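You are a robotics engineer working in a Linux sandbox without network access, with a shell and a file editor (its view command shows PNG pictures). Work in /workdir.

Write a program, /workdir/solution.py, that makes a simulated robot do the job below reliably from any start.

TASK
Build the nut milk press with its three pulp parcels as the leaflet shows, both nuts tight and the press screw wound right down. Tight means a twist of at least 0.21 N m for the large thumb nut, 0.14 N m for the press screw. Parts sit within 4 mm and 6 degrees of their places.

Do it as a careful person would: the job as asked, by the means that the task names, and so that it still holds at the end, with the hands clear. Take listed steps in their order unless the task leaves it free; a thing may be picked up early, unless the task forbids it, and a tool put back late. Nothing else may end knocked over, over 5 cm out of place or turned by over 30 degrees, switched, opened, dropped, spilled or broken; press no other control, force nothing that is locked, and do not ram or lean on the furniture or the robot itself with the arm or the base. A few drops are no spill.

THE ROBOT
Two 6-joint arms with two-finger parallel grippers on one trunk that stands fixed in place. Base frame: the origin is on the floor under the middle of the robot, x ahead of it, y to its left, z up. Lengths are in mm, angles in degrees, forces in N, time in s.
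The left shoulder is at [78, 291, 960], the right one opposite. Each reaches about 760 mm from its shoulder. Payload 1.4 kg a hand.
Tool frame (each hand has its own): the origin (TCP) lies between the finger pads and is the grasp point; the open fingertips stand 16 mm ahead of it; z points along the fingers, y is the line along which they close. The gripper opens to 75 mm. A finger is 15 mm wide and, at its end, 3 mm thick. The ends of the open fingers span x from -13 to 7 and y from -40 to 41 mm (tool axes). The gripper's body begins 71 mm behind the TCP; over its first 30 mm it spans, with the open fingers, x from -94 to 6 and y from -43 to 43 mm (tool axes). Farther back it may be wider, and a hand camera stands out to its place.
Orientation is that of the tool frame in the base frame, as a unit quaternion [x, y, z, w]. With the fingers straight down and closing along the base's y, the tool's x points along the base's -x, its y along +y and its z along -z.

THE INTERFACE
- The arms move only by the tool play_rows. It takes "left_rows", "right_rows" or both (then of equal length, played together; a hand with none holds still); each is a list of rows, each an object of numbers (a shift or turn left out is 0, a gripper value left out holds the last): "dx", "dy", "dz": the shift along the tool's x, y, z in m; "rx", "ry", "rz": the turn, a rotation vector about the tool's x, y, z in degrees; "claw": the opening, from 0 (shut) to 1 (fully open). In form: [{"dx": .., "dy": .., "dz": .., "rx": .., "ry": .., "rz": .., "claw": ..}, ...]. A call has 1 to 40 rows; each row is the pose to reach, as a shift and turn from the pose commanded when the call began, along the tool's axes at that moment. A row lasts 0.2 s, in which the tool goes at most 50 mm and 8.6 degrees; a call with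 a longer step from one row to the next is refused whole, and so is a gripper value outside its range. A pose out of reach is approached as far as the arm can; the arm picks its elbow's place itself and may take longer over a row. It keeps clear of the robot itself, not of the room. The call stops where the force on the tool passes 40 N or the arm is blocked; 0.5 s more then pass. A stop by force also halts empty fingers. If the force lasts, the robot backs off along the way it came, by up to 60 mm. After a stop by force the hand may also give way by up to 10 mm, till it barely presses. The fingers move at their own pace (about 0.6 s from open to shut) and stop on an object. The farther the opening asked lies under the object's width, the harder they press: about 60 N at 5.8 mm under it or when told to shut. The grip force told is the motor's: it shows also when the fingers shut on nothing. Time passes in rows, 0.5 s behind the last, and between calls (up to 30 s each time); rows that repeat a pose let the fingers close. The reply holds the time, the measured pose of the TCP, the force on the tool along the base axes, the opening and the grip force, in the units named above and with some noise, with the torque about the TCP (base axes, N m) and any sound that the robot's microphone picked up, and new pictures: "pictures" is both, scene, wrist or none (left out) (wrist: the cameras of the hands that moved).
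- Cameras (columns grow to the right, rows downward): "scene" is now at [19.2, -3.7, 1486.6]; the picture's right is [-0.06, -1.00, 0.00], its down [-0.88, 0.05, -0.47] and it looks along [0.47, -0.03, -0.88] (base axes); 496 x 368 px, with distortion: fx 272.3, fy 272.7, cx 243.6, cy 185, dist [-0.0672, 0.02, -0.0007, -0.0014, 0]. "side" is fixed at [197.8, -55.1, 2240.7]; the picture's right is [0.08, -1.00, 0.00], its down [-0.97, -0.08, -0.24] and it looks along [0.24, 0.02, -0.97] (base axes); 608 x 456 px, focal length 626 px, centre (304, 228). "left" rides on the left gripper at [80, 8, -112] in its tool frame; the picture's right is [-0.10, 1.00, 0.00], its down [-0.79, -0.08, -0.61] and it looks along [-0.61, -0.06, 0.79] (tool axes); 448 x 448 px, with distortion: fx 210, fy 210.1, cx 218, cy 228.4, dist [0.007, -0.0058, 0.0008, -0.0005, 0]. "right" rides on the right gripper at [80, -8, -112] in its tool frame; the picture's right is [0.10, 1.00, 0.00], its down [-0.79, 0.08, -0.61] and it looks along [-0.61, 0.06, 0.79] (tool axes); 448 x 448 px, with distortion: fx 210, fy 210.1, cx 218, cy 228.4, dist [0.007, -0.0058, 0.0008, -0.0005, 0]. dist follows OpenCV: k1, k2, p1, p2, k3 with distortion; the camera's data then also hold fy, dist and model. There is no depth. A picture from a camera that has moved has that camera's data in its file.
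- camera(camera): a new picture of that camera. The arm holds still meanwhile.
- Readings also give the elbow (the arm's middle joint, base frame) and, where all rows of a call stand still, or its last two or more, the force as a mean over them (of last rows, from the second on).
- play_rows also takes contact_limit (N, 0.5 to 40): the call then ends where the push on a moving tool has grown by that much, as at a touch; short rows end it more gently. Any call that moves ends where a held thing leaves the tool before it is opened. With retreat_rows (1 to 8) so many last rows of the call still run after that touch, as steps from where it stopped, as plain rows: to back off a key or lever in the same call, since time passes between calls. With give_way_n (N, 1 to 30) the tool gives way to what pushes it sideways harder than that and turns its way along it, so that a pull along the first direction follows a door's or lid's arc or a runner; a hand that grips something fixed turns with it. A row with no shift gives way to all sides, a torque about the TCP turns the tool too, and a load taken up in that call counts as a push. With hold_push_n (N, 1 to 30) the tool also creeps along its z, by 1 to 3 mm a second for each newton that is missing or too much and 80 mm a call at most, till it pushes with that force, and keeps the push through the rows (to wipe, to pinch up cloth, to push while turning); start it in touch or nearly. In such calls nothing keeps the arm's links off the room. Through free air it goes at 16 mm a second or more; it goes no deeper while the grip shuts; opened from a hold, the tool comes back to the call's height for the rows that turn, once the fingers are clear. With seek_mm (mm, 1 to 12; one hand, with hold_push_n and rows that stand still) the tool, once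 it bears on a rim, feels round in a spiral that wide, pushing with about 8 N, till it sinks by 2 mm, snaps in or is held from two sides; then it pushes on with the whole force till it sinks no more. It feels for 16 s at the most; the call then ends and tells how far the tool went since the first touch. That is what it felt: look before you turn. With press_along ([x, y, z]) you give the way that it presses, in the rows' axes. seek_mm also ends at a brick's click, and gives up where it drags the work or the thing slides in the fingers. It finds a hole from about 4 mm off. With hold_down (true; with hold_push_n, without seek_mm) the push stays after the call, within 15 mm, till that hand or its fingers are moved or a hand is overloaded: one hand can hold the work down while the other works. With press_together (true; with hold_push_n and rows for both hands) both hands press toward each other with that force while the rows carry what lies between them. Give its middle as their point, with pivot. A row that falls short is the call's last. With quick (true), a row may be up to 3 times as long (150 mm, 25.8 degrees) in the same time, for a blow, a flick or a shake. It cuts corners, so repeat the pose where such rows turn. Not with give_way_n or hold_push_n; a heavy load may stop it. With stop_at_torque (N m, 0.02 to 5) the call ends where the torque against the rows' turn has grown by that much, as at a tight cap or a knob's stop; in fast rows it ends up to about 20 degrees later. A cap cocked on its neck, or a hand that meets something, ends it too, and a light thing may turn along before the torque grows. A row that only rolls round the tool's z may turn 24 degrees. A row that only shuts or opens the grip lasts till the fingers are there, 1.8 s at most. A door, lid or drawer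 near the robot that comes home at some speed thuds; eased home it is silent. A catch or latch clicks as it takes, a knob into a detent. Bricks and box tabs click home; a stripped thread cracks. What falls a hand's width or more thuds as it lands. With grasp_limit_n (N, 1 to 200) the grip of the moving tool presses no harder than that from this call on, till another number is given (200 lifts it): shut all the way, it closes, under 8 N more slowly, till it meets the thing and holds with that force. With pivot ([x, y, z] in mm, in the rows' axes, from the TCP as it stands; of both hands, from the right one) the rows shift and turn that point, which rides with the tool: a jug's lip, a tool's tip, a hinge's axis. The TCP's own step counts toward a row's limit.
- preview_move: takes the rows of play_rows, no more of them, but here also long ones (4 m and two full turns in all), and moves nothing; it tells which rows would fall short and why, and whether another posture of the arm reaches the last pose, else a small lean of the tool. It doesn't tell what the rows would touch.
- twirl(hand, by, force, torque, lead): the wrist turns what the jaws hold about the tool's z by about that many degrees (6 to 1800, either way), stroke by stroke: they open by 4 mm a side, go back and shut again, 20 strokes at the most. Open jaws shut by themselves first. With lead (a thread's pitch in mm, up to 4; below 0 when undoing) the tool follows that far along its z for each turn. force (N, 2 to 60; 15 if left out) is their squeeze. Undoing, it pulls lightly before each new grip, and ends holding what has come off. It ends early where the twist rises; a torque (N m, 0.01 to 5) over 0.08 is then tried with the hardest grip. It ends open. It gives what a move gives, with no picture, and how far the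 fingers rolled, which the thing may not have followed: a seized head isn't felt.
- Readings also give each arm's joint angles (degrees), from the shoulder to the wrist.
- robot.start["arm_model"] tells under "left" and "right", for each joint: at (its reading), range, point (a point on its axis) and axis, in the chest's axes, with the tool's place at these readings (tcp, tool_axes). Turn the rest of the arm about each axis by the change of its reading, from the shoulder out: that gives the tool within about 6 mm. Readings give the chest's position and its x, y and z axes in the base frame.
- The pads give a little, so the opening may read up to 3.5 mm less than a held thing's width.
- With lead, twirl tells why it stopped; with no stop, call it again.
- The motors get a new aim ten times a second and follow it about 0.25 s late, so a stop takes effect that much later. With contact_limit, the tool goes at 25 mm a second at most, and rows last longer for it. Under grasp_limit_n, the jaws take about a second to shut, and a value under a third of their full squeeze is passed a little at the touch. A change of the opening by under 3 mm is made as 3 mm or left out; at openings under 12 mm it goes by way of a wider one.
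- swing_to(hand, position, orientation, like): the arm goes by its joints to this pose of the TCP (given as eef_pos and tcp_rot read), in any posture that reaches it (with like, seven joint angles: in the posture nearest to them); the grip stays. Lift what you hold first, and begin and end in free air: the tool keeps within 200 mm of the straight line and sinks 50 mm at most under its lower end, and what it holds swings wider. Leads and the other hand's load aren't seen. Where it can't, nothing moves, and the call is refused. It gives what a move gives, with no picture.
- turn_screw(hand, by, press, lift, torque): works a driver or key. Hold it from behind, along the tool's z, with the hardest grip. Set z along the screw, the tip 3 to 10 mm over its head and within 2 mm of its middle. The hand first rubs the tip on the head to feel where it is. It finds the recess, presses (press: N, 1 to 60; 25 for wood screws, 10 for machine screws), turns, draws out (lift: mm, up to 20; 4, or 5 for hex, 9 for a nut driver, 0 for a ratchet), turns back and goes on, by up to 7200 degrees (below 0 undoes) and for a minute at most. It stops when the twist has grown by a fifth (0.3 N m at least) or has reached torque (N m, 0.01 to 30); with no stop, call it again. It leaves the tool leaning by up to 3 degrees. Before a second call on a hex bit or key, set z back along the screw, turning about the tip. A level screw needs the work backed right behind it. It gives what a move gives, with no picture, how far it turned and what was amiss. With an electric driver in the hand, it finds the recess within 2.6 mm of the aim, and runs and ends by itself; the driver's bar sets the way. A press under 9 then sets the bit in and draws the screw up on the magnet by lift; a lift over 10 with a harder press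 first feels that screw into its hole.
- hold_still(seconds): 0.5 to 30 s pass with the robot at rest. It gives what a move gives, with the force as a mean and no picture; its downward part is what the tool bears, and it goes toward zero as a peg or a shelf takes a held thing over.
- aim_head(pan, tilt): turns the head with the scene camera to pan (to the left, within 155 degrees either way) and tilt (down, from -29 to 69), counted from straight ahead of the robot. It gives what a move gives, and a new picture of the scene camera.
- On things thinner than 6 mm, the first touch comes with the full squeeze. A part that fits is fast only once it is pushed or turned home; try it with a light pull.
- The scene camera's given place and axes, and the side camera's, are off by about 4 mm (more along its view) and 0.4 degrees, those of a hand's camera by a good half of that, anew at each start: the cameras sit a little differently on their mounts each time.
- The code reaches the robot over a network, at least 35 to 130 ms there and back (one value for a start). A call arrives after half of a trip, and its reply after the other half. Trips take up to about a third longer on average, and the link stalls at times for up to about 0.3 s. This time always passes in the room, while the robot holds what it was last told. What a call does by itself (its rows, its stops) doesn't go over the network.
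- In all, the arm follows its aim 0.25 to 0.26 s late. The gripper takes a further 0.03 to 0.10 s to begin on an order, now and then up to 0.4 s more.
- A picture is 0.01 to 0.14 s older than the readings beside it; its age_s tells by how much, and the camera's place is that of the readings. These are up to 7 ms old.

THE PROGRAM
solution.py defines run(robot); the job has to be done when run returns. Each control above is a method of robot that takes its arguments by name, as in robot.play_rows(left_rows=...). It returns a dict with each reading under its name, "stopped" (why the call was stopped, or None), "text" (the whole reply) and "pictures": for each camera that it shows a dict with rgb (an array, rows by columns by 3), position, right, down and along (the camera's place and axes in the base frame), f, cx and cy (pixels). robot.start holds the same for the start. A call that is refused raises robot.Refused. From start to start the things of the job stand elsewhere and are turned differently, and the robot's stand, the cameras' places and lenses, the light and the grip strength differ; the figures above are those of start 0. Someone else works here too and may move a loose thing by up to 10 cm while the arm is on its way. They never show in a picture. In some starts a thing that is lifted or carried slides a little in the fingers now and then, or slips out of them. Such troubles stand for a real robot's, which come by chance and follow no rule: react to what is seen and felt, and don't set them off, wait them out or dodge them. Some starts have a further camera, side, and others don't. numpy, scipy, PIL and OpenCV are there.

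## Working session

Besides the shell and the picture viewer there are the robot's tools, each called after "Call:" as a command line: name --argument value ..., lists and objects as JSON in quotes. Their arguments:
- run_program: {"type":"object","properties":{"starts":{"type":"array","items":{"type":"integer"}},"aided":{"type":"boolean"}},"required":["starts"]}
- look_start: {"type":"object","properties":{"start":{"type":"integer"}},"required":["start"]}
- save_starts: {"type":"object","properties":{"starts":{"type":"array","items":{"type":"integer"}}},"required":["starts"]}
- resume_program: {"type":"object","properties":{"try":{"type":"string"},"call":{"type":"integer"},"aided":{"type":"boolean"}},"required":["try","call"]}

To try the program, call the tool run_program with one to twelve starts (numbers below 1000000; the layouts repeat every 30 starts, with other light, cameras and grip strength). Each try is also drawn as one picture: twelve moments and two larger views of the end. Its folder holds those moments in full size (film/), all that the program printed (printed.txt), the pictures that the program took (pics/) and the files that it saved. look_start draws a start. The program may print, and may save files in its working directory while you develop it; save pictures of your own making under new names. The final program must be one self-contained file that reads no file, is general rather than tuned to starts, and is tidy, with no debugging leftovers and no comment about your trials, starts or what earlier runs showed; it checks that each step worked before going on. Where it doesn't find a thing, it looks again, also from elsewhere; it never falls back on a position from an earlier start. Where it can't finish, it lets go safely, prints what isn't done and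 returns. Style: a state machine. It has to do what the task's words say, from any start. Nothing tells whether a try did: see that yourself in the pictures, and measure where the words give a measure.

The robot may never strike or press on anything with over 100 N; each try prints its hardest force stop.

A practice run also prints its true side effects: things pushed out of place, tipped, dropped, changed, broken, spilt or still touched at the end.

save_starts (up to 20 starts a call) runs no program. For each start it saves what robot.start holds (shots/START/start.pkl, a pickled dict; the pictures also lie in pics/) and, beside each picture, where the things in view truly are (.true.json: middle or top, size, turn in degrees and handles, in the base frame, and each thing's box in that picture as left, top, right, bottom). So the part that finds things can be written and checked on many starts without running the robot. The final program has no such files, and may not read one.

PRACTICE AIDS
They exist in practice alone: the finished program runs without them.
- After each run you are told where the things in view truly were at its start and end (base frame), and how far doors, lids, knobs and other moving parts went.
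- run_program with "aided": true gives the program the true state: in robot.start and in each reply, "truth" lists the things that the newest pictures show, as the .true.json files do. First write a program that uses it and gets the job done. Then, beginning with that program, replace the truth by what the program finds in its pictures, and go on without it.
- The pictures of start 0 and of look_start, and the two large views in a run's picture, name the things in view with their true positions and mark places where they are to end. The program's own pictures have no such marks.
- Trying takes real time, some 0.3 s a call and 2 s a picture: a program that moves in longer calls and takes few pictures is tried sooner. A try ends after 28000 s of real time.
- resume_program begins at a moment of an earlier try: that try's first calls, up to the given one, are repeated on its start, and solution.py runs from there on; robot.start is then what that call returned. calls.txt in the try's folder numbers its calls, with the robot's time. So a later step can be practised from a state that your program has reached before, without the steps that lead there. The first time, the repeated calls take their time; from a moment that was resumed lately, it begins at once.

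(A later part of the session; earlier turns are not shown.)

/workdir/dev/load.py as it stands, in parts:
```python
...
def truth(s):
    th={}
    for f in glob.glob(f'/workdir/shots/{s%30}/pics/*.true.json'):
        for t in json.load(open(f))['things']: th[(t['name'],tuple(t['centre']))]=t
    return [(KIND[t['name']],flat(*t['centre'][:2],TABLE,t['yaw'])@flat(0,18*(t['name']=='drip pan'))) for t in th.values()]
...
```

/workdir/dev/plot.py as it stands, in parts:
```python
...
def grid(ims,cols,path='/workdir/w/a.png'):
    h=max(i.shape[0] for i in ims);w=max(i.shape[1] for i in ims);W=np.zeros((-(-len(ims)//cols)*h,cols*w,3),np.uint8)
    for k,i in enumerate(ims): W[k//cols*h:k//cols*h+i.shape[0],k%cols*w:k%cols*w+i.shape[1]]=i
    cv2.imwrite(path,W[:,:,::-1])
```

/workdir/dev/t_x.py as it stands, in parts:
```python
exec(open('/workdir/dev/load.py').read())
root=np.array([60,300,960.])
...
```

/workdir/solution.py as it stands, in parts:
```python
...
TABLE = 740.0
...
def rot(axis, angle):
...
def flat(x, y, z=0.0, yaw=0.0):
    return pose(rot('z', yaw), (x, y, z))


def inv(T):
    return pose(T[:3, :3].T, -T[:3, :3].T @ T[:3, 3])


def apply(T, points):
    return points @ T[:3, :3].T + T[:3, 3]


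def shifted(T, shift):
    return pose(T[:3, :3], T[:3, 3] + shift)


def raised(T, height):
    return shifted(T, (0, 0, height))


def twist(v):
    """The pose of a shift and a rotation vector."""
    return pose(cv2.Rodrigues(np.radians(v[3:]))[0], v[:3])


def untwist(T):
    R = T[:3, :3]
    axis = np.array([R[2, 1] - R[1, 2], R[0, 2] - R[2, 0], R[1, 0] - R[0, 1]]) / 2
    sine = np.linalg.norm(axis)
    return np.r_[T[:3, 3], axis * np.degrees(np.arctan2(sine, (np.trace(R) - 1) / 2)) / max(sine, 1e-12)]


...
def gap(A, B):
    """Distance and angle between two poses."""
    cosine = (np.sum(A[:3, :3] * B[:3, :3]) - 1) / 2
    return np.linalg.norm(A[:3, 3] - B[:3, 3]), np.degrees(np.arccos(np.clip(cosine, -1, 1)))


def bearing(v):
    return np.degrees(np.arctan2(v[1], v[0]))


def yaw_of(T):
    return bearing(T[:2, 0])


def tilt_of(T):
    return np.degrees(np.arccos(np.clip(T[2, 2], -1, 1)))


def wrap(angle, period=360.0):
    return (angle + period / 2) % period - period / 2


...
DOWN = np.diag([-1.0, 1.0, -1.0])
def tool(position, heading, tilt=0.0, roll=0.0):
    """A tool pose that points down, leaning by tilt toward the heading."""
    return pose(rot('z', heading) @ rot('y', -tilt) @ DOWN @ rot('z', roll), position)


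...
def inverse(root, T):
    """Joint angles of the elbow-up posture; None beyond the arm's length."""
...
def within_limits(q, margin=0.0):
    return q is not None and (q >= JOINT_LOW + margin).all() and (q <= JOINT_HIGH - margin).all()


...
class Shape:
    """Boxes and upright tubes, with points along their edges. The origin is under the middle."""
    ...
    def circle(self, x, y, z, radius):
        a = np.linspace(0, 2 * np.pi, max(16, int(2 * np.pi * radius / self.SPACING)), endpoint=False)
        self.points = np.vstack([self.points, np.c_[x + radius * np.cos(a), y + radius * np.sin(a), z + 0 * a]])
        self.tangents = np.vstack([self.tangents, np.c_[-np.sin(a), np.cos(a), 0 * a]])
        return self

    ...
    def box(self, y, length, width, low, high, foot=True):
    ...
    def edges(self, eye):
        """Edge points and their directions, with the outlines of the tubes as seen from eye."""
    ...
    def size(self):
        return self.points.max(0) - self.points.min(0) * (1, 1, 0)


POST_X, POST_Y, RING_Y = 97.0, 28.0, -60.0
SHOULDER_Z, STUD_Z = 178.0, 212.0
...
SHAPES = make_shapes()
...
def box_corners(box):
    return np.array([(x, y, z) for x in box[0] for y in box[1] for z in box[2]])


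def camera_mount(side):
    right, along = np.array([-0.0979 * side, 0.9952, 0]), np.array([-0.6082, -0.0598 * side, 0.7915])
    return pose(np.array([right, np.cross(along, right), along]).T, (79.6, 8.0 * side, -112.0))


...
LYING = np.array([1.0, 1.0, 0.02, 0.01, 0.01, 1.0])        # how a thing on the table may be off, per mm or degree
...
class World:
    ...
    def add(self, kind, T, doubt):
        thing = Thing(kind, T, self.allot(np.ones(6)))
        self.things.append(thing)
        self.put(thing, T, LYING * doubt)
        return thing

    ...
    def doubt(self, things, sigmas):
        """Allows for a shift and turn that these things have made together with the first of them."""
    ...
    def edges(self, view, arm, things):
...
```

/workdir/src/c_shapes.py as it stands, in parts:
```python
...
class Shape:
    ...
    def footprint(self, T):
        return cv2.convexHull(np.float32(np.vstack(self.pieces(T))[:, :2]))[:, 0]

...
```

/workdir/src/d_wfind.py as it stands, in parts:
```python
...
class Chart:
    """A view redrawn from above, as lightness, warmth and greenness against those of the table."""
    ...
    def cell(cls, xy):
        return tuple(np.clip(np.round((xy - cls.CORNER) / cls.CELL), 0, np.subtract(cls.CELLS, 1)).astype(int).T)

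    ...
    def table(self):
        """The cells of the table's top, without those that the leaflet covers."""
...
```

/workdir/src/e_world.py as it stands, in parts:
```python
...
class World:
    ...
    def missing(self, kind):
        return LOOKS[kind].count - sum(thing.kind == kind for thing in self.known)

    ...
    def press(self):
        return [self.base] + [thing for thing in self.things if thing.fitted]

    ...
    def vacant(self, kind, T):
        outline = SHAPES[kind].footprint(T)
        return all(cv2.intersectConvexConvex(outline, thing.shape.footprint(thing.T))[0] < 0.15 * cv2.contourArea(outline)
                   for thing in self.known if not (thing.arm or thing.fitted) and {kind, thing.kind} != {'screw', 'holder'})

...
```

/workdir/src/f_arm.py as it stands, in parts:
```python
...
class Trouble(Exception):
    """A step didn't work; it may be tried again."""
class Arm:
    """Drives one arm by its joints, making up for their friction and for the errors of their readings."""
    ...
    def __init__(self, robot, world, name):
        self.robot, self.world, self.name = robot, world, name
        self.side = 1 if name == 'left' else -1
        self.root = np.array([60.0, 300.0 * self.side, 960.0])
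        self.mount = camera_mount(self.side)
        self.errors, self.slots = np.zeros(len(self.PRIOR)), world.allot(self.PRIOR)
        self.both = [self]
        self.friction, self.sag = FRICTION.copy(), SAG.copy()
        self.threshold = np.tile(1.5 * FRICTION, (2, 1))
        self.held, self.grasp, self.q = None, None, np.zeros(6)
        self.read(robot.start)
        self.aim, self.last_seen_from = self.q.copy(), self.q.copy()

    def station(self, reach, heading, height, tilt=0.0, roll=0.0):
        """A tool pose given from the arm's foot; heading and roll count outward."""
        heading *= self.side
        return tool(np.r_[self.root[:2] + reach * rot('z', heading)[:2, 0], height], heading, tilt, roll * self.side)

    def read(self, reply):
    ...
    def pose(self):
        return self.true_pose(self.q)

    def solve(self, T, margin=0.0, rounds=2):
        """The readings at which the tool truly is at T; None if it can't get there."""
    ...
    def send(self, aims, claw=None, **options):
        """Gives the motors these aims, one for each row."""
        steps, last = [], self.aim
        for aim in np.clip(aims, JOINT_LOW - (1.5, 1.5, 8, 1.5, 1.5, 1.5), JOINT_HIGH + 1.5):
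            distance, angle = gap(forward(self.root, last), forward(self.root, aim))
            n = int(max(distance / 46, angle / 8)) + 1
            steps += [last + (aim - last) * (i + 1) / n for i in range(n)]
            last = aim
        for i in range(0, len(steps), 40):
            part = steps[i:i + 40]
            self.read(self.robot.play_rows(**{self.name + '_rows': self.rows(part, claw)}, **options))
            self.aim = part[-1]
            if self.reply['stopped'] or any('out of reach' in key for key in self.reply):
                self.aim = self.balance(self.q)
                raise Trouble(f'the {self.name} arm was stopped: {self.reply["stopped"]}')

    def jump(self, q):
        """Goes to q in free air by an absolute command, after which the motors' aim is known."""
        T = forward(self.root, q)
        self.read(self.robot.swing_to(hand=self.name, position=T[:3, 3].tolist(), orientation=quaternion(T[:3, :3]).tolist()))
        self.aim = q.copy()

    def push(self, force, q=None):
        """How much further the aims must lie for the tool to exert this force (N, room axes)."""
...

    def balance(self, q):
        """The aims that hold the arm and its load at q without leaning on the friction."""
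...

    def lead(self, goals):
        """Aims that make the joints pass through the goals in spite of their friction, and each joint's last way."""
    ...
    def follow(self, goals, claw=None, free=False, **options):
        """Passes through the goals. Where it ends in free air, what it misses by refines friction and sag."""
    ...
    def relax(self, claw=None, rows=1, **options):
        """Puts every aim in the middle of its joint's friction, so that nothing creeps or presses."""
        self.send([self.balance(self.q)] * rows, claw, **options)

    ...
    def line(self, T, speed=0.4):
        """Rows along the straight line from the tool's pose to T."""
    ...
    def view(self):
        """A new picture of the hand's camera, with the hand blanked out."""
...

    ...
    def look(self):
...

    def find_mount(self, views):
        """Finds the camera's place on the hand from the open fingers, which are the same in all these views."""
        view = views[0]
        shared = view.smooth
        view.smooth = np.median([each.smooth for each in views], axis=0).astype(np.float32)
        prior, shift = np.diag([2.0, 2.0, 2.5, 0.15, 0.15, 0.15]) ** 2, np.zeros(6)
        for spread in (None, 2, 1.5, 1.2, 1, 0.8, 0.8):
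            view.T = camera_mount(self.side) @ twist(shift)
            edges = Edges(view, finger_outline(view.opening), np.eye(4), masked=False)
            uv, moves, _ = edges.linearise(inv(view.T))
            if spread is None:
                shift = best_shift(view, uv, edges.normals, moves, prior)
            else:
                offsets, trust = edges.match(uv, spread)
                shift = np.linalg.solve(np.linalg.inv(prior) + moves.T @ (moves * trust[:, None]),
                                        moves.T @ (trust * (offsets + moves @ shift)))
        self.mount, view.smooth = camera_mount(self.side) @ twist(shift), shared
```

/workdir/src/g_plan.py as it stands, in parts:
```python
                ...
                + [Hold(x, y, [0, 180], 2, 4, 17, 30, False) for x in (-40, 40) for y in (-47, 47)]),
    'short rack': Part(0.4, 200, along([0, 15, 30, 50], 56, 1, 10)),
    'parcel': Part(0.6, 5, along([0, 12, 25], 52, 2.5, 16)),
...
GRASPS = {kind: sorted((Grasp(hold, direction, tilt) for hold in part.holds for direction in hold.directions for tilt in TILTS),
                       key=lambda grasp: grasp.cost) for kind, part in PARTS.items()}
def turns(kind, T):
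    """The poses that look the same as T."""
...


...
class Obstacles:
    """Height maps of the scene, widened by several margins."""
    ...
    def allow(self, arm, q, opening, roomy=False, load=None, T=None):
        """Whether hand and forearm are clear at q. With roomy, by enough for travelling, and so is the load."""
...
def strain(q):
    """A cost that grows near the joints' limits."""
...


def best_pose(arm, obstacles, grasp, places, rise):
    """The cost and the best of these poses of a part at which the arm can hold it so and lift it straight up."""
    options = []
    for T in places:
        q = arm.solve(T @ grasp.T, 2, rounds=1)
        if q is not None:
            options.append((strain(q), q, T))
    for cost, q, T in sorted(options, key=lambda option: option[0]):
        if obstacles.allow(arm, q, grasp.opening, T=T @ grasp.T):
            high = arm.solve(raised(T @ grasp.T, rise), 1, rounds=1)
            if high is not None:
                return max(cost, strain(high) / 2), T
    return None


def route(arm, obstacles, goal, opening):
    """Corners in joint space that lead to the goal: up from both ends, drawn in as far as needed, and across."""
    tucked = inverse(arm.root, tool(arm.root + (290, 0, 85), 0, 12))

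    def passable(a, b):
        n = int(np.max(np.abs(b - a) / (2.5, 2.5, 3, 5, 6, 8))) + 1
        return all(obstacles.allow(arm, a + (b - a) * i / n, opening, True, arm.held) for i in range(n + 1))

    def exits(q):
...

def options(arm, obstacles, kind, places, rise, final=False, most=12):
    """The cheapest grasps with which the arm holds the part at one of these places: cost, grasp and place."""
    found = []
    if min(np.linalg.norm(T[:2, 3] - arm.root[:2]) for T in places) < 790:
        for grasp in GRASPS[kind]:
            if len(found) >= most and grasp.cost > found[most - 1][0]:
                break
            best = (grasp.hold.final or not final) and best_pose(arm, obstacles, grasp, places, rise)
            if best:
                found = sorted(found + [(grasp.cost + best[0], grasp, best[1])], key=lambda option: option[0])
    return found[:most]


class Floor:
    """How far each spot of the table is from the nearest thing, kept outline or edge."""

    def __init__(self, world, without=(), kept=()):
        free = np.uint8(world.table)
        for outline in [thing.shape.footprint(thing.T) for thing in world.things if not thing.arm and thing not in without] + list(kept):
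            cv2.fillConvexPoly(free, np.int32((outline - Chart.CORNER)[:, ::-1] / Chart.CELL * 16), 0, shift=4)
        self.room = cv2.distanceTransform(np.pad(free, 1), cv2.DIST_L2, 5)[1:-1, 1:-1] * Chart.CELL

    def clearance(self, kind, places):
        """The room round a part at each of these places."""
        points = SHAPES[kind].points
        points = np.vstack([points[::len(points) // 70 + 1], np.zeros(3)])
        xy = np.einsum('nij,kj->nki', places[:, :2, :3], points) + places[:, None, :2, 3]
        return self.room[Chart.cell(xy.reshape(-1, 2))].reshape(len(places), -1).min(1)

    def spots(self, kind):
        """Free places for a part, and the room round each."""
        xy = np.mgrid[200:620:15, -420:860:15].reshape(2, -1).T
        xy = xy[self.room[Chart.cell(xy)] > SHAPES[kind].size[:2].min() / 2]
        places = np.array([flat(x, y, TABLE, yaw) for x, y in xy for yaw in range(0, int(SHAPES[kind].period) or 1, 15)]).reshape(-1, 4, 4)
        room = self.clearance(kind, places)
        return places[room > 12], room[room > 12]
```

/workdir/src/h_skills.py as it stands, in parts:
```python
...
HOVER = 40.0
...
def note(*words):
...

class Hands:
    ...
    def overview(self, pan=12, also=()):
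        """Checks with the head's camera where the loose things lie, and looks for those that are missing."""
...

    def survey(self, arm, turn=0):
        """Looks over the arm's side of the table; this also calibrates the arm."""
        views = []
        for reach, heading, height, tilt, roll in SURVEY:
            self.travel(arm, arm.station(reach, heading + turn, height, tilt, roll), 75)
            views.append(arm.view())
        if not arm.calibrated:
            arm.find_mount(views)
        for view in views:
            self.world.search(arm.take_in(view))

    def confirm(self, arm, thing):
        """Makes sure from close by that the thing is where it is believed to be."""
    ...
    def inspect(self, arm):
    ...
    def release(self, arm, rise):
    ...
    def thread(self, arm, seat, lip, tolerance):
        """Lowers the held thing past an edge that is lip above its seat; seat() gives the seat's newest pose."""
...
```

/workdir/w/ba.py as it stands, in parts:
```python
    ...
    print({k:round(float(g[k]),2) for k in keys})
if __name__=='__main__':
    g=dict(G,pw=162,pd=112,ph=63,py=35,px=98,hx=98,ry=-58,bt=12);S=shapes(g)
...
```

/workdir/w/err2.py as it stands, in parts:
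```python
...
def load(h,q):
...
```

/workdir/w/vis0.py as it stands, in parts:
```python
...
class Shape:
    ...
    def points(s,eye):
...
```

View /workdir/start0/pics/000_scene.png

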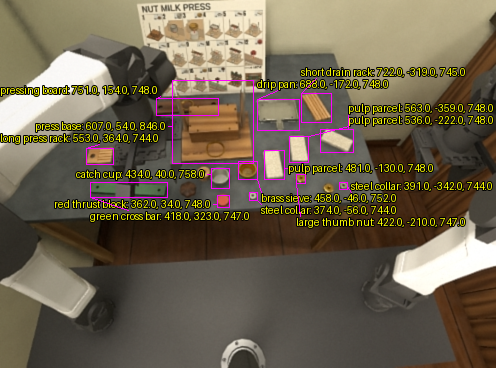

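View /workdir/start0/pics/000_side.png

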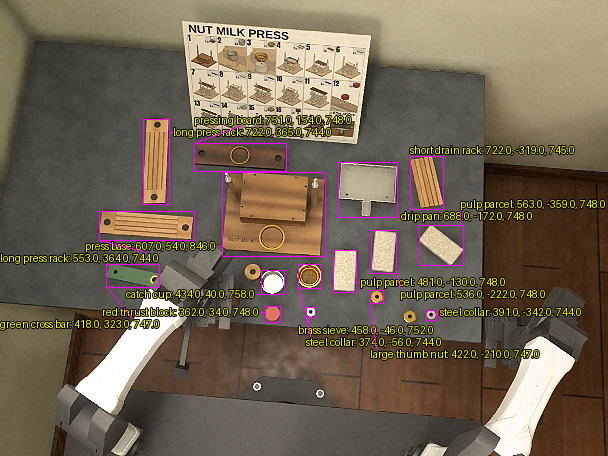

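```bash
cd /workdir && python - <<'EOF'
import re
def sub(path, old, new):
    s=open(path).read(); assert s.count(old)==1,(path,old,s.count(old)); open(path,'w').write(s.replace(old,new))
sub('src/f_arm.py',"        self.mount = camera_mount(self.side)\n        self.errors","        self.mount, self.calibrated = camera_mount(self.side), False\n        self.errors")
sub('src/f_arm.py',"        self.mount, view.smooth = camera_mount(self.side) @ twist(shift), shared\n","        self.mount, self.calibrated, view.smooth = camera_mount(self.side) @ twist(shift), True, shared\n")
s=open('src/g_plan.py').read()
a=s.index('def best_pose'); b=s.index('def route')
s=s[:a]+'''def best_pose(arm, obstacles, grasp, places, rise, snug=False):
    """The cost and the best of these poses of a part at which the arm can hold it so and lift it straight up."""
    found = []
    for T in places:
        q = inverse(arm.root, T @ grasp.T)
        if within_limits(q, -3):
            found.append((strain(q), T))
    for _, T in sorted(found, key=lambda each: each[0]):
        q = arm.solve(T @ grasp.T, 2, rounds=1)
        if q is not None and obstacles.allow(arm, q, grasp.hold.width + 10 if snug else grasp.opening, T=T @ grasp.T):
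            high = arm.solve(raised(T @ grasp.T, rise), 1, rounds=1)
            if high is not None:
                return max(strain(q), strain(high) / 2), T
    return None


'''+s[b:]
a=s.index('def options'); b=s.index('class Floor')
s=s[:a]+'''def options(arm, obstacles, grasps, places, rise, snug=False, most=None):
    """The cheapest of these grasps with which the arm holds a part at one of the places, as {grasp: (cost, place)}."""
    found = {}
    if min(np.linalg.norm(T[:2, 3] - arm.root[:2]) for T in places) < 790:
        for grasp in grasps:
            best = best_pose(arm, obstacles, grasp, places, rise, snug)
            if best:
                found[grasp] = (grasp.cost + best[0], best[1])
                if len(found) == most:
                    break
    return dict(sorted(found.items(), key=lambda item: item[1][0]))


'''+s[b:]
open('src/g_plan.py','w').write(s)
EOF
cat > src/i_haul.py <<'EOF'


# ------------------------------------------------------------------ bringing the base and far parts within reach

POSTS = np.array([[-POST_X, POST_Y, 0], [POST_X, POST_Y, 0]])
WORK_REACH = 345.0                      # from the left arm's foot to the middle between the posts
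BASE_MIDDLE, BASE_GYRATION = np.array([0, 10.0, 0]), 130.0


def dragged(T, pin, goal, middle=BASE_MIDDLE, gyration=BASE_GYRATION):
    """The poses that a sliding thing goes through while a point of it is drawn straight to the goal."""
    start = apply(T, pin)[:2]
    n = int(np.linalg.norm(goal - start) / 15) + 1
    step, yaw, poses = (goal - start) / n, yaw_of(T), []
    for i in range(n):
        lever = rot('z', yaw) @ (pin - middle)
        yaw += np.degrees((lever[0] * step[1] - lever[1] * step[0]) / (gyration ** 2 + lever[:2] @ lever[:2]))
        poses.append(flat(*(start + (i + 1) * step), TABLE, yaw) @ flat(*-pin[:2]))
    return poses


class Sweep:
    """Tells which loose things a thing would run into as it slides over the table."""

    def __init__(self, world, thing):
        self.half = thing.shape.size[:2] / 2
        self.things = [other for other in world.known if other is not thing and other not in world.press]
        outlines = [apply(other.T, other.shape.points[::len(other.shape.points) // 30 + 1]) for other in self.things]
        self.points = np.vstack(outlines)[:, :2]
        self.firsts = np.cumsum([0] + [len(outline) for outline in outlines[:-1]])

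    def distances(self, poses):
        poses = np.array(poses)
        local = np.einsum('nji,nkj->nki', poses[:, :2, :2], self.points[None] - poses[:, None, :2, 3])
        return np.minimum.reduceat(np.linalg.norm(np.maximum(np.abs(local) - self.half, 0), axis=2), self.firsts, axis=1)

    def touched(self, poses, margin, last_margin=0):
        """The things that it comes nearer to than the margin, and nearer than it began."""
        d = self.distances(poses)
        hit = (d.min(0) < np.minimum(margin, np.maximum(d[0] - 6, 0.5))) | (d[-1] < last_margin)
        return [self.things[i] for i in np.nonzero(hit)[0]]


class Site:
    """Plans how the left arm draws the base by its posts to where it can work on it."""

    def __init__(self, world, arm):
        self.world, self.root, self.sweep = world, arm.root[:2], Sweep(world, world.base)
        self.edge = Chart.CORNER[0] + Chart.CELL * np.argmax(world.table.any(1))

    def fault(self, T):
        """How far from ideal the base stands at T; up to 1 will do."""
        posts = apply(T, POSTS)[:, :2] - self.root
        return max((np.linalg.norm(posts, axis=1).max() - WORK_REACH - 14) / 20, (WORK_REACH - np.linalg.norm(posts.mean(0))) / 35,
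                   abs(wrap(yaw_of(T) - bearing(posts.mean(0)) - 90, 180)) / 14, (self.edge + 60 - apply(T, BASE_MIDDLE)[0]) / 15, 0)

    def course(self, first, detour, goals):
        """Pulls, each a post and its waypoints, that bring the posts to the goals; and the poses on the way."""
        pulls, poses, post = [], [self.world.base.T], first
        while len(pulls) < 4 and (not pulls or self.fault(poses[-1]) > 0.6):
            waypoints = detour * (not pulls) + [goals[post]]
            for waypoint in waypoints:
                poses += dragged(poses[-1], POSTS[post], waypoint)
            pulls.append((post, waypoints))
            post = 1 - post
        return pulls, poses

    def in_the_way(self, poses):
        near = self.sweep.touched(poses, 14, 20)
        return near + [thing for thing in self.sweep.touched(poses, 28) if thing.kind == 'screw' and thing not in near]

    def cost(self, pulls, poses):
        corners = np.vstack([apply(T, box_corners([(-120, 120), (-97.5, 97.5), (0,)])) for T in poses])[:, :2]
        cost = len(pulls) + sum(gap(A, B)[0] for A, B in zip(poses, poses[1:])) / 150 + 4 * self.fault(poses[-1])
        cost += max(0, np.linalg.norm(apply(poses[0], POSTS[pulls[0][0]])[:2] - self.root) - 620) / 10
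        cost += max(0, self.edge - 20 - corners[-4:, 0].min()) / 40
        cost += 5 * ((corners[:, 0] > 500) & ~self.world.table[Chart.cell(corners)]).any()
        cost += sum({'holder': 3, 'screw': 4}.get(thing.kind, 0.7) for thing in self.in_the_way(poses))
        return cost + 50 * any(thing.kind == 'holder' for thing in self.sweep.touched(poses, 7))

    def plan(self):
        posts, courses = apply(self.world.base.T, POSTS)[:, :2], []
        for heading in range(-10, 50, 5):
            for side in (-90, 90):
                goal = flat(*self.root, 0, heading) @ flat(WORK_REACH, 0, 0, side) @ flat(0, -POST_Y)
                goal[0, 3] += max(0, self.edge + 65 - apply(goal, BASE_MIDDLE)[0])
                goals = apply(goal, POSTS)[:, :2]
                if abs(wrap(yaw_of(goal) - yaw_of(self.world.base.T))) > 135:
                    continue
                for first in (0, 1):
                    ahead = goals[first] - posts[first]
                    detours = [[posts[first] + ahead * share] for share in ((0, 0.6), (0, 1), (0.3, 1))] if ahead[1] > 50 else []
                    for detour in [[]] + detours:
                        pulls, poses = self.course(first, detour, goals)
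                        extra = 2 * (side > 0) + 0.2 * len(detour) + ((heading - 8) / 25) ** 2
                        courses.append((self.cost(pulls, poses) + extra, pulls, poses))
        return min(courses, key=lambda course: course[0])[1:]


def post_grip(arm, xy, height, tilt):
    return tool((*xy, TABLE + height), bearing(xy - arm.root[:2]), tilt)


def choose_post_grip(world, arm, post, waypoints):
    """The height and tilt at which the arm can hold the post all along the way."""
    poses = [world.base.T]
    for waypoint in waypoints:
        poses += dragged(poses[-1], POSTS[post], waypoint)
    scenes = [(apply(T, POSTS[post])[:2], Obstacles(world, world.press, [(world.base.shape, T)])) for T in poses[:-1:4] + poses[-1:]]
    found = []
    for height in (95, 110, 125):
        for tilt in range(45, 75, 5):
            postures = [arm.solve(post_grip(arm, xy, height, tilt), 3) for xy, _ in scenes]
            if all(q is not None and obstacles.allow(arm, q, 44) for q, (_, obstacles) in zip(postures, scenes)):
                found.append((max(map(strain, postures)) + height / 8 + abs(tilt - 58) / 5, height, tilt))
    if not found:
        raise Trouble('no grip on the post')
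    return min(found)[1:]


def hook_pose(arm, point, tilt, roll):
    """The pose in which the side of the shut fingers lies on this point, their tips beyond it."""
    T = tool(point, bearing(point - arm.root), tilt, roll)
    return T @ flat(3, 4.8 * np.sign(T[2, 1]), -6)


def choose_drag(world, arms, thing):
    """How to draw a far part nearer by its far edge: the arm, its pose, the shift, and the part's poses on the way."""
    obstacles, sweep, found = Obstacles(world, [thing]), Sweep(world, thing), []
    length, width = thing.shape.size[:2]
    top = thing.shape.boxes[0][2, 1] if thing.shape.boxes else thing.shape.size[2]
    for arm in arms:
        outward = inv(thing.T)[:3, :3] @ rot('z', bearing(thing.T[:3, 3] - arm.root))[:, 0]
        pins = [outward * length / 2]
        if thing.shape.period:
            pins = [np.array([x, np.sign(outward[1]) * width / 2, 0]) for x in np.linspace(-1, 1, 7) * (length / 2 - 14)]
        for pin in pins:
            point = apply(thing.T, pin + (0, 0, top))
            hooks = [hook_pose(arm, point, tilt, roll) for tilt in range(30, 64, 4) for roll in (-90, 90, -60, 60)]
            hook = next((T for T in hooks if arm.solve(T, 2) is not None and arm.solve(raised(T, 30)) is not None
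                         and obstacles.allow(arm, arm.solve(T), 0)), None)
            for veer in (0, -20, 20, -40, 40) if hook is not None else ():
                for far in (50, 90):
                    shift = rot('z', bearing(arm.root - point) + veer)[:, 0] * far
                    poses = [thing.T] + dragged(thing.T, pin, (point + shift)[:2], np.zeros(3), 0.3 * np.hypot(length, width))
                    blocking, end = sweep.touched(poses, 6), arm.solve(shifted(hook, shift))
                    if end is not None and obstacles.allow(arm, end, 0):
                        cost = tilt_of(hook @ DOWN) / 4 + abs(veer) / 10 - far / 20 + 8 * len(blocking) + strain(arm.solve(hook)) / 2
                        found.append((cost, arm, hook, shift, poses, blocking))
    if not found:
        raise Trouble(f'the {thing.kind} is beyond reach')
    return min(found, key=lambda each: each[0])[1:]


def choose_move(world, arms, thing, wanted, kept=()):
    """The arm, grasp, start and free spot for moving a part to where the left arm has one of the wanted grasps."""
    kind, obstacles, found = thing.kind, Obstacles(world, [thing]), []
    places, room = Floor(world, [thing], kept).spots(kind)
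    for arm in arms:
        picks = options(arm, obstacles, GRASPS[kind], turns(kind, thing.T), HOVER, most=10)
        reach = [np.linalg.norm(places[:, :2, 3] - each.root[:2], axis=1) for each in (arms[0], arm)]
        price = (np.linalg.norm(places[:, :2, 3] - thing.T[:2, 3], axis=1) / 40 + np.maximum(0, 36 - room)
                 + np.maximum(0, reach[0] - 430) / 8 + np.maximum(0, 250 - reach[0]) / 4 + np.maximum(0, reach[1] - 480) / 12)
        tried, feasible = [], 0
        for i in np.argsort(price) if picks else ():
            if any(np.all(np.less(gap(places[i], T), (28, 20))) for T in tried):
                continue
            tried.append(places[i])
            ends = turns(kind, places[i])
            puts = options(arm, obstacles, picks, ends, HOVER, most=2)
            if puts:
                later = options(arms[0], obstacles, wanted, ends, HOVER, most=1)
                grasp = min(puts, key=lambda grasp: puts[grasp][0] + picks[grasp][0])
                cost = price[i] + (puts[grasp][0] + picks[grasp][0]) / 3 + sum(wanted[each] + later[each][0] for each in later) / 2
                found.append((cost + 200 * (not later), arm, grasp, picks[grasp][1], puts[grasp][1]))
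                feasible += bool(later)
            if feasible >= 10 or len(tried) >= 150:
                break
    return min(found, key=lambda each: each[0]) if found else None
EOF
python - <<'EOF'
s=open('/workdir/src/h_skills.py').read()
s=s.replace("    def survey(self, arm, turn=0):","    def scan(self, arm, turn=0):")
s+='''
    def pull(self, post, waypoints):
        """Takes the base by a post and draws that through the waypoints."""
        arm, base = self.left, self.world.base
        height, tilt = choose_post_grip(self.world, arm, post, waypoints)

        def grip():
            return post_grip(arm, apply(base.T, POSTS[post])[:2], height, tilt)

        def standoff(T):
            back = -rot('z', bearing(T[:3, 3] - arm.root))[:, 0]
            poses = [shifted(T, back * far + (0, 0, up)) for far, up in ((50, 10), (25, 60), (0, 115))]
            return next((U for U in poses if arm.solve(U, 1) is not None), poses[-1])

        self.travel(arm, standoff(grip()), 56)
        self.world.doubt(self.world.press, LYING * [2, 2, 1, 1, 1, 1])
        arm.look()
        if (base.quality or 0) < 0.4:
            raise Trouble('the base is not where it was')
        arm.follow(arm.line(grip(), 0.3), free=True)
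        arm.relax()
        arm.grip(0, grasp_limit_n=30)
        trace('   post', height, tilt, base.quality, arm.opening)
        force, xy = 5.0, arm.pose[:2, 3]
        for waypoint in waypoints if 8 < arm.opening < 18 else ():
            for _ in range(int(np.linalg.norm(waypoint - xy) / 40) + 8):
                way = waypoint - xy
                far = np.linalg.norm(way)
                if far < (3 if waypoint is waypoints[-1] else 20) or force > 28:
                    break
                step, way = min(far, 50), way / far
                goals = [arm.solve(post_grip(arm, xy + way * step * share, height, tilt)) for share in np.linspace(0.1, 1, 8)]
                arm.send([aim + arm.push(np.r_[way * force, 0], q) for aim, q in zip(arm.lead(goals)[0], goals)])
                moved, xy = (arm.pose[:2, 3] - xy) @ way, arm.pose[:2, 3]
                trace('     pull', force, step, moved, xy, arm.pose[2, 3] - TABLE, arm.opening, arm.reply['left_force'])
                force += np.clip(0.15 * (step - moved), -3, 4)
                self.world.move(base, dragged(base.T, POSTS[post], xy)[-1], 8)
        arm.relax(rows=2)
        arm.relax()
        arm.grip(56)
        arm.follow(arm.line(standoff(arm.pose)))
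        self.overview(also=[base])

    def draw_in(self, thing, arm, hook, shift):
        """Lays the shut fingers behind a far part and draws it along the table."""
        local = inv(thing.T) @ hook
        self.travel(arm, raised(hook, 30), 75)
        self.confirm(arm, thing)
        hook = thing.T @ local
        arm.grip(0, grasp_limit_n=20)
        arm.follow(arm.line(hook, 0.2))
        goals = [arm.q] + arm.line(shifted(hook, shift), 0.2)
        force = shift / np.linalg.norm(shift) * 1.5 - (0, 0, 3)
        arm.send([arm.balance(q) + arm.push(force, q) for q in goals[:1] + goals + goals[-1:]])
        trace('   drawn', shift, arm.pose[:3, 3] - hook[:3, 3])
        arm.relax()
        arm.follow(arm.line(raised(arm.pose, 35)))
        thing.lost = True
        self.overview()
'''
open('/workdir/src/h_skills.py','w').write(s)
EOF
cat > src/j_job.py <<'EOF'


# ------------------------------------------------------------------ the job

class Step:
    """A step of the leaflet: the part, its seat on the base, and the edges (height, tolerance) it has to pass."""

    def __init__(self, kind, x, y, z, edges, pitch=0.0, torque=0.0):
        self.kind, self.seat, self.pitch, self.torque = kind, flat(x, y, z), pitch, torque
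        self.edges = [(height - z, tolerance) for height, tolerance in edges]
        self.rise = self.edges[0][0] + 18
        self.thing = None

    def seats(self):
        return [self.seat] if self.kind == 'pan' else turns(self.kind, self.seat)


OVER_POSTS = [(STUD_Z, 1.2), (SHOULDER_Z, 0.4)]
ON_STUDS = [(STUD_Z, 0.4)]


def leaflet():
    return [Step('cup', 0, RING_Y, 14, [(18, 0.5)]),
            Step('sieve', 0, RING_Y, 38, [(50, 0.5)]),
            Step('pan', 0, POST_Y, 68, [(75, 0.6)]),
            Step('short rack', 0, POST_Y, 70, [(75, 0.6)]),
            Step('parcel', 0, POST_Y, 80, [(83, 0.6)]),
            Step('rack', 0, POST_Y, 96, OVER_POSTS),
            Step('parcel', 0, POST_Y, 104, [(107, 0.6)]),
            Step('rack', 0, POST_Y, 120, OVER_POSTS),
            Step('parcel', 0, POST_Y, 128, [(131, 0.6)]),
            Step('board', 0, POST_Y, 144, OVER_POSTS),
            Step('block', 0, POST_Y, 155, [(160, 0.5)]),
            Step('bar', 0, POST_Y, 178, ON_STUDS),
            Step('collar', -POST_X, POST_Y, 192, ON_STUDS),
            Step('collar', POST_X, POST_Y, 192, ON_STUDS),
            Step('nut', -POST_X, POST_Y, 200, ON_STUDS, 1.25, 0.3),
            Step('nut', POST_X, POST_Y, 200, ON_STUDS, 1.25, 0.3),
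            Step('screw', 0, POST_Y, 171, [(192, 0.4)], 3, 0.22)]


class Job(Hands):
    """The state machine: each state is a method that returns the next one."""

    def __init__(self, robot):
        super().__init__(robot)
        self.steps, self.done = leaflet(), 0
        self.troubles, self.moves, self.seat = 0, 0, None

    @property
    def step(self):
        return self.steps[self.done]

    def run(self, state):
        while state:
            trace(state)
            try:
                state = state()
            except (Trouble, self.robot.Refused) as trouble:
                note('Trouble:', trouble)
                self.troubles += 1
                state = self.recover if self.troubles < 8 else None

    def wake(self):
        for arm in self.arms:
            arm.jump(inverse(arm.root, arm.station(230, arm.q[0] * arm.side, 1030, 10)))
        return self.survey

    def survey(self):
        self.overview()
        self.scan(self.right, 14)
        self.scan(self.left)
        trace('   missing', [kind for kind in LOOKS if self.world.missing(kind)])
        return self.place_base

    def final_grasps(self, step, base, obstacles):
        """The grasps with which the left arm can set the step's part on the base, as {grasp: (cost, seat)}."""
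        grasps = [grasp for grasp in GRASPS[step.kind] if grasp.hold.final and (not step.pitch or abs(grasp.tilt) < 1)]
        return options(self.left, obstacles, grasps, [base @ seat for seat in step.seats()], step.rise, snug=True)

    def shift(self, thing, wanted, kept=()):
        """Moves a part to a free spot, or at least draws it nearer."""
        move = choose_move(self.world, self.arms, thing, wanted, kept)
        if move:
            cost, arm, grasp, start, end = move
            trace('   shift', thing.kind, arm.name, cost, 'tilt', grasp.tilt, grasp.hold.x, grasp.hold.y, start[:2, 3], yaw_of(start), end[:2, 3], yaw_of(end))
            self.pick(arm, thing, grasp, start)
            self.put(arm, end)
        return bool(move)

    def set_aside(self, things, sweep, base):
        """Moves one of these things off the outlines of the sweep."""
        empty = Obstacles(self.world, self.world.things, [(self.world.base.shape, base)])
        for thing in sorted(things, key=lambda thing: thing.T[0, 3]):
            steps = [step for step in self.steps if step.kind == thing.kind]
            if steps and self.shift(thing, {grasp: each[0] for grasp, each in self.final_grasps(steps[-1], base, empty).items()}, sweep):
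                return True
        return False

    def place_base(self):
        site, base = Site(self.world, self.left), self.world.base
        trace('   base', base.T[:2, 3], yaw_of(base.T), site.fault(base.T))
        if site.fault(base.T) <= 1:
            return self.fetch
        pulls, poses = site.plan()
        trace('   plan', pulls, poses[-1][:2, 3], yaw_of(poses[-1]), [thing.kind for thing in site.in_the_way(poses)])
        margin = Shape().box(0, 264, 220, 0, 1)
        if not self.set_aside(site.in_the_way(poses), [margin.footprint(T) for T in poses], poses[-1]):
            self.pull(*pulls[0])
        return self.place_base

    def fetch(self):
        """Gets the next part into the left hand."""
        step, arm, base = self.step, self.left, self.world.base
        things = [thing for thing in self.world.known if thing.kind == step.kind and not thing.fitted]
        if not things:
            return self.search
        finals = self.final_grasps(step, base.T, Obstacles(self.world))
        if not finals:
            raise Trouble(f'no grasp for setting the {step.kind} in')
        plans = [(cost + finals[grasp][0] - grasp.cost, thing, grasp, start) for thing in things for grasp, (cost, start) in
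                 options(arm, Obstacles(self.world, [thing]), finals, turns(step.kind, thing.T), HOVER).items()]
        plan = min(plans, key=lambda plan: plan[0], default=None)
        best = min(cost for cost, _ in finals.values())
        trace('   fetch', step.kind, 'best', best, 'plan', plan and plan[0])
        if not plan or plan[0] > best + 30 + 40 * self.moves:
            self.moves += 1
            things.sort(key=lambda thing: np.linalg.norm(thing.T[:3, 3] - arm.root))
            if any(self.shift(thing, {grasp: each[0] for grasp, each in finals.items()}) for thing in things):
                return self.fetch
        if not plan:
            arm, hook, shift, poses, blocking = choose_drag(self.world, self.arms, things[0])
            if not self.set_aside(blocking, [things[0].shape.footprint(T) for T in poses], base.T):
                self.draw_in(things[0], arm, hook, shift)
            return self.fetch
        _, thing, grasp, start = plan
        trace('   take', 'tilt', grasp.tilt, grasp.hold.x, grasp.hold.y, start[:2, 3], yaw_of(start))
        self.seat = inv(base.T) @ finals[grasp][1]
        self.pick(arm, thing, grasp, start)
        return self.fit

    def fit(self):
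        """Sets the held part on the press."""
        step, arm, thing = self.step, self.left, self.left.held

        def seat():
            return self.world.base.T @ self.seat

        self.travel(arm, raised(seat() @ inv(thing.T), step.rise))
        self.inspect(arm)
        if step.pitch:
            return self.wind
        for lip, tolerance in step.edges:
            self.thread(arm, seat, lip, tolerance)
        arm.follow(arm.line(raised(seat() @ inv(thing.T), -3), 0.2))
        trace('   down', untwist(inv(seat()) @ thing.place))
        self.inspect(arm)
        trace('   seen', thing.quality, untwist(inv(seat()) @ thing.place))
        self.release(arm, HOVER)
        trace('   left', thing.quality, untwist(inv(seat()) @ thing.place))
        thing.fitted, step.thing = True, thing
        self.done, self.moves, self.troubles = self.done + 1, 0, 0
        return self.fetch

    def wind(self):
        return None

    def search(self):
        return None

    def recover(self):
        return None
EOF
cat > dev/harness.py <<'EOF'


# ---- development harness
import pickle, time, traceback, io, zlib, base64
np.set_printoptions(precision=1, suppress=True, linewidth=220)
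class Logged:
    def __init__(s, robot, calls=0):
        s._r = robot; s.log = [('start', {}, robot.start)]; s.start = robot.start; s.Refused = robot.Refused; s.calls = calls; s.clock = 0
    def __getattr__(s, name):
        f = getattr(s._r, name)
        def call(**kw):
            s.calls += 1
            rep = f(**kw); s.clock = rep.get('clock', s.clock)
            s.log.append((name, kw, dict(rep, pictures={c: dict(p, rgb=cv2.imencode('.png', p['rgb'])[1]) for c, p in (rep.get('pictures') or {}).items()}), s.calls)); return rep
        return call
class Saver(pickle.Pickler):
    def persistent_id(s, o):
        if isinstance(o, Logged): return ('robot',)
        if isinstance(o, Shape): return ('shape', [k for k, v in SHAPES.items() if v is o][0])
        if isinstance(o, Grasp): return [('grasp', k, g.hold.x, g.hold.y, g.T.round(1).tolist()) for k, v in GRASPS.items() for g in v if g is o][0]
        if isinstance(o, type) and globals().get(o.__name__) is o: return ('class', o.__name__)
class Loader(pickle.Unpickler):
    def persistent_load(s, p):
        if p[0] == 'robot': return s.robot
        if p[0] == 'shape': return SHAPES[p[1]]
        if p[0] == 'class': return globals()[p[1]]
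        return min(GRASPS[p[1]], key=lambda g: np.abs((g.T - p[4]) * [30, 30, 30, 1]).sum())
def dump(job):
    f = io.BytesIO(); replies = [a.reply for a in job.arms]
    for a in job.arms: a.reply = {k: v for k, v in a.reply.items() if k != 'pictures'}
    Saver(f).dump(job); return zlib.compress(f.getvalue())
def undump(data, robot):
    l = Loader(io.BytesIO(zlib.decompress(data))); l.robot = robot; return l.load()
POINTS, LOOKED, ROBOT = [], [], None
def trace(*words):
    if callable(words[0]):
        job = words[0].__self__
        if ROBOT: POINTS.append((job.robot.calls, words[0].__name__, dump(job)))
        words = (f'[{len(POINTS) - 1}] {words[0].__name__} step {job.done}' + (f' call {job.robot.calls} t {job.robot.clock:.0f} real {time.time() - T0:.0f}' if ROBOT else ''),)
    print(*[f'{w:.2f}' if isinstance(w, (float, np.floating)) else w for w in words], flush=True)
T0 = time.time()
_take_in = Arm.take_in
def take_in(arm, view):
    _take_in(arm, view)
    if ROBOT: LOOKED.append((ROBOT.calls, arm.name, view.q, view.opening, view.T, arm.mount, [(t.kind, t.place, t.quality, bool(t.arm), t.fitted) for t in arm.world.known]))
    return view
Arm.take_in = take_in
RESUME = None
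def main(job, state): job.run(state)
def run(robot):
    global ROBOT, T0
    T0 = time.time(); R = ROBOT = Logged(robot, RESUME[0] if RESUME else 0)
    try:
        if RESUME:
            job = undump(base64.b64decode(RESUME[2]), R); state = getattr(job, RESUME[1])
            for step, new in zip(job.steps, leaflet()): step.__dict__.update({k: v for k, v in new.__dict__.items() if k != 'thing'})
        else: job = Job(R); state = job.wake
        main(job, state)
    except Exception: traceback.print_exc()
    pickle.dump(dict(log=R.log, points=POINTS, looked=LOOKED), open('log.pkl', 'wb'))
EOF
cat > dev/mk.py <<'EOF'
"""python dev/mk.py [RUN POINT] [extra.py]"""
import sys,glob,pickle,base64,py_compile
args=sys.argv[1:]; extra=[a for a in args if a.endswith('.py')]; args=[a for a in args if a not in extra]
s=''.join(open(f).read() for f in sorted(glob.glob('/workdir/src/*.py'))+['/workdir/dev/harness.py']+extra)
if args:
    d=glob.glob(f'/workdir/runs/{args[0]}*')[0]; calls,state,data=pickle.load(open(d+'/log.pkl','rb'))['points'][int(args[1])]
    s+=f'\nRESUME = {(calls,args[2] if len(args)>2 else state,base64.b64encode(data).decode())!r}\n'; print('resume',d.split('/')[-1],'call',calls,state)
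open('/workdir/solution.py','w').write(s); py_compile.compile('/workdir/solution.py',doraise=True)
EOF
cat > dev/sim.py <<'EOF'
"""Logistics without physics: python dev/sim.py START..."""
exec(open('/workdir/dev/load.py').read()); exec(open('/workdir/dev/harness.py').read())
class Fake(Job):
    def park(s, arm): arm.q=inverse(arm.root, arm.station(230, 75, 1030, 10))
    def travel(s, arm, T, opening=None):
        goal=arm.solve(T)
        if goal is None: raise Trouble('out of reach')
        s.park(s.right if arm is s.left else s.left); route(arm, Obstacles(s.world), goal, opening or arm.opening); arm.q=goal; arm.opening=opening or arm.opening
    def pick(s, arm, thing, grasp, start):
        thing.T=start; s.travel(arm, raised(start @ grasp.T, HOVER), grasp.opening); thing.T=inv(grasp.T); thing.arm=arm; arm.held=thing; arm.grasp=grasp; arm.opening=grasp.hold.width; s.count+=1
    def put(s, arm, target):
        t=arm.held; s.travel(arm, raised(target @ inv(t.T), HOVER)); t.T=target; t.arm=arm.held=None
    def pull(s, post, waypoints):
        print('    grip', choose_post_grip(s.world, s.left, post, waypoints)); s.park(s.left); s.count+=1
        for w in waypoints: s.world.base.T=dragged(s.world.base.T, POSTS[post], w)[-1]
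        s.shots.append(draw(s.world))
    def draw_in(s, thing, arm, hook, shift):
        _,_,_,poses,_=choose_drag(s.world, s.arms, thing); print('    DRAG', thing.kind, arm.name, tilt_of(hook@DOWN), shift); thing.T=poses[-1]; s.count+=1
    def fit(s):
        arm=s.left; t=arm.held; T=s.world.base.T@s.seat; s.travel(arm, raised(T@inv(t.T), s.step.rise)); arm.q=arm.solve(raised(T@inv(t.T), min(HOVER,s.step.rise)))
        t.T=T; t.arm=arm.held=None; t.fitted=True; s.done+=1; s.moves=0
        return s.fetch if s.done<17 and s.count<60 else None
    def run(s,state):
        while state and s.count<60:
            try: state=state()
            except Trouble as e: print('TROUBLE',e); break
def draw(W,k=.33):
    im=np.full((int(900*k),int(1400*k),3),255,np.uint8); f=lambda p:np.int32(np.c_[(900-p[:,1])*k,(950-p[:,0])*k])
    p=f(Chart.GRID[W.table.ravel()]); ok=(p>=0).all(1)&(p<im.shape[1::-1]).all(1); im[p[ok,1],p[ok,0]]=225
    for y in (300,-300): cv2.circle(im,tuple(f(np.array([[60,y]]))[0]),int(476*k),(150,150,255))
    for t in W.known:
        if not t.arm: cv2.polylines(im,[f(t.shape.footprint(t.T))],True,dict(screw=(255,0,0),holder=(0,160,0),base=(0,0,255)).get(t.kind,(0,0,0)))
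    return im
if __name__=='__main__':
    ims=[]
    for st in map(int,sys.argv[1:]):
        class R: start=pickle.load(open(f'/workdir/shots/{st%30}/start.pkl','rb')); Refused=KeyError
        J=Fake(R); things,table=pickle.load(open(f'/workdir/w/world_{st}.pkl','rb')); J.world.table=table; J.count=0
        for kind,T in things: J.world.add(kind,T,1)
        for kind,T in truth(st):
            if J.world.missing(kind) and J.world.vacant(kind,T): J.world.add(kind,T,1)
        for a in J.arms: J.park(a)
        J.shots=[draw(J.world)]; t0=time.time(); print('=====',st,[k for k in LOOKS if J.world.missing(k)]); J.run(J.place_base); print('RESULT',st,'done',J.done,'actions',J.count,'time',round(time.time()-t0))
        for im in (J.shots[0],J.shots[-1]): cv2.putText(im,str(st),(5,20),0,.6,(0,0,0)); ims.append(im)
    grid(ims,4,f'/workdir/w/sim{sys.argv[1]}.png')
EOF
ls w/world_*; python -c "
import pickle;d=pickle.load(open('w/world_32.pkl','rb'));print(type(d),type(d[0]),d[0][0])" ; timeout 500 python dev/sim.py 32
```

```text
w/world_33.pkl
w/world_35.pkl
w/world_38.pkl
w/world_39.pkl
w/world_40.pkl
w/world_45.pkl
w/world_46.pkl
w/world_47.pkl
w/world_48.pkl
w/world_50.pkl
w/world_55.pkl
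w/world_57.pklTraceback (most recent call last):
  File "<string>", line 2, in <module>
    import pickle;d=pickle.load(open('w/world_32.pkl','rb'));print(type(d),type(d[0]),d[0][0])
                                ~~~~^^^^^^^^^^^^^^^^^^^^^^^
FileNotFoundError: [Errno 2] No such file or directory: 'w/world_32.pkl'
Traceback (most recent call last):
  File "/workdir/dev/sim.py", line 38, in <module>
    J=Fake(R); things,table=pickle.load(open(f'/workdir/w/world_{st}.pkl','rb')); J.world.table=table; J.count=0
                                        ~~~~^^^^^^^^^^^^^^^^^^^^^^^^^^^^^^^^^^^
FileNotFoundError: [Errno 2] No such file or directory: '/workdir/w/world_32.pkl'
```

```bash
cd /workdir && python -c "
import pickle;d=pickle.load(open('w/world_33.pkl','rb'));print(type(d),type(d[0]),d[0][0])" ; timeout 500 python dev/sim.py 33
```

```text
<class 'tuple'> <class 'list'> ('parcel', array([[ 9.99995608e-01,  2.96362625e-03,  7.47056208e-21,
         5.07566411e+02],
       [-2.96362625e-03,  9.99995608e-01,  1.21652546e-20,
        -2.95791373e+02],
       [ 7.28629092e-21,  1.22218508e-20,  1.00000000e+00,
         7.40000000e+02],
       [ 0.00000000e+00,  0.00000000e+00,  0.00000000e+00,
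         1.00000000e+00]]))
===== 33 []
   base [579.3  41.7] -92.23 14.54
   plan [(0, [array([546.3, 426.7]), array([395.2, 426.7])]), (1, [array([412.1, 233.4])]), (0, [array([395.2, 426.7])]), (1, [array([412.1, 233.4])])] [373.9 326.9] -83.83 ['bar', 'rack', 'board', 'rack', 'block']
   shift block left 5.09 tilt 0 0 0 [337.6 259.8] -15.00 [335. 105.] -30.00
   base [579.3  41.7] -92.23 14.54
   plan [(0, [array([546.3, 426.7]), array([395.2, 426.7])]), (1, [array([412.1, 233.4])]), (0, [array([395.2, 426.7])]), (1, [array([412.1, 233.4])])] [373.9 326.9] -83.83 ['bar', 'rack', 'board', 'rack']
   shift bar left 12.08 tilt 0 0 0 [398.6 325. ] 89.69 [425. 570.] 30.00
   base [579.3  41.7] -92.23 14.54
   plan [(0, [array([546.3, 426.7]), array([395.2, 426.7])]), (1, [array([412.1, 233.4])]), (0, [array([395.2, 426.7])]), (1, [array([412.1, 233.4])])] [373.9 326.9] -83.83 ['rack', 'board', 'rack']
   shift rack left 52.53 tilt 8 0 0 [474.6 327.4] 91.69 [410. 660.] 15.00
   base [579.3  41.7] -92.23 14.54
   plan [(0, [array([546.3, 426.7]), array([395.2, 426.7])]), (1, [array([412.1, 233.4])]), (0, [array([395.2, 426.7])]), (1, [array([412.1, 233.4])])] [373.9 326.9] -83.83 ['board', 'rack']
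   shift board left 134.77 tilt 38 0 0 [661.7 306. ] -87.26 [605. 570.] 15.00
   base [579.3  41.7] -92.23 14.54
   plan [(0, [array([546.3, 426.7]), array([395.2, 426.7])]), (1, [array([412.1, 233.4])]), (0, [array([395.2, 426.7])]), (1, [array([412.1, 233.4])])] [373.9 326.9] -83.83 ['rack']
    grip (110, 55)
   base [443.8 338.2] -45.13 5.66
   plan [(1, [array([412.1, 233.4])]), (0, [array([395.2, 426.7])]), (1, [array([412.1, 233.4])])] [373.9 326.9] -83.83 ['rack']
   shift rack left 59.25 tilt -8 85 0 [562.4 322.1] -89.43 [545. 120.] -120.00
   base [443.8 338.2] -45.13 5.66
   plan [(1, [array([412.1, 233.4])]), (0, [array([395.2, 426.7])]), (1, [array([412.1, 233.4])])] [373.9 326.9] -83.83 []
    grip (110, 55)
   base [354.7 316.5] -71.44 1.00
   plan [(0, [array([382.9, 455.4])])] [373.9 354.9] -79.03 []
    grip (125, 50)
   base [373.9 354.9] -79.03 0.13
   fetch cup best 0.04 plan 0.16
   take tilt 0 0 0 [392.9   9.4] -45.00
   fetch sieve best 0.04 plan 5.20
   take tilt 0 0 0 [ 359.8 -139.3] -165.00
   fetch pan best 0.03 plan None
   shift pan right 34.54 tilt 15 0 -62 [ 655.3 -175.6] -90.46 [380. -15.] -45.00
   fetch pan best 0.03 plan 3.10
   take tilt 0 0 -62 [380. -15.] -45.00
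TROUBLE no grasp for setting the short rack in
RESULT 33 done 3 actions 12 time 40
```

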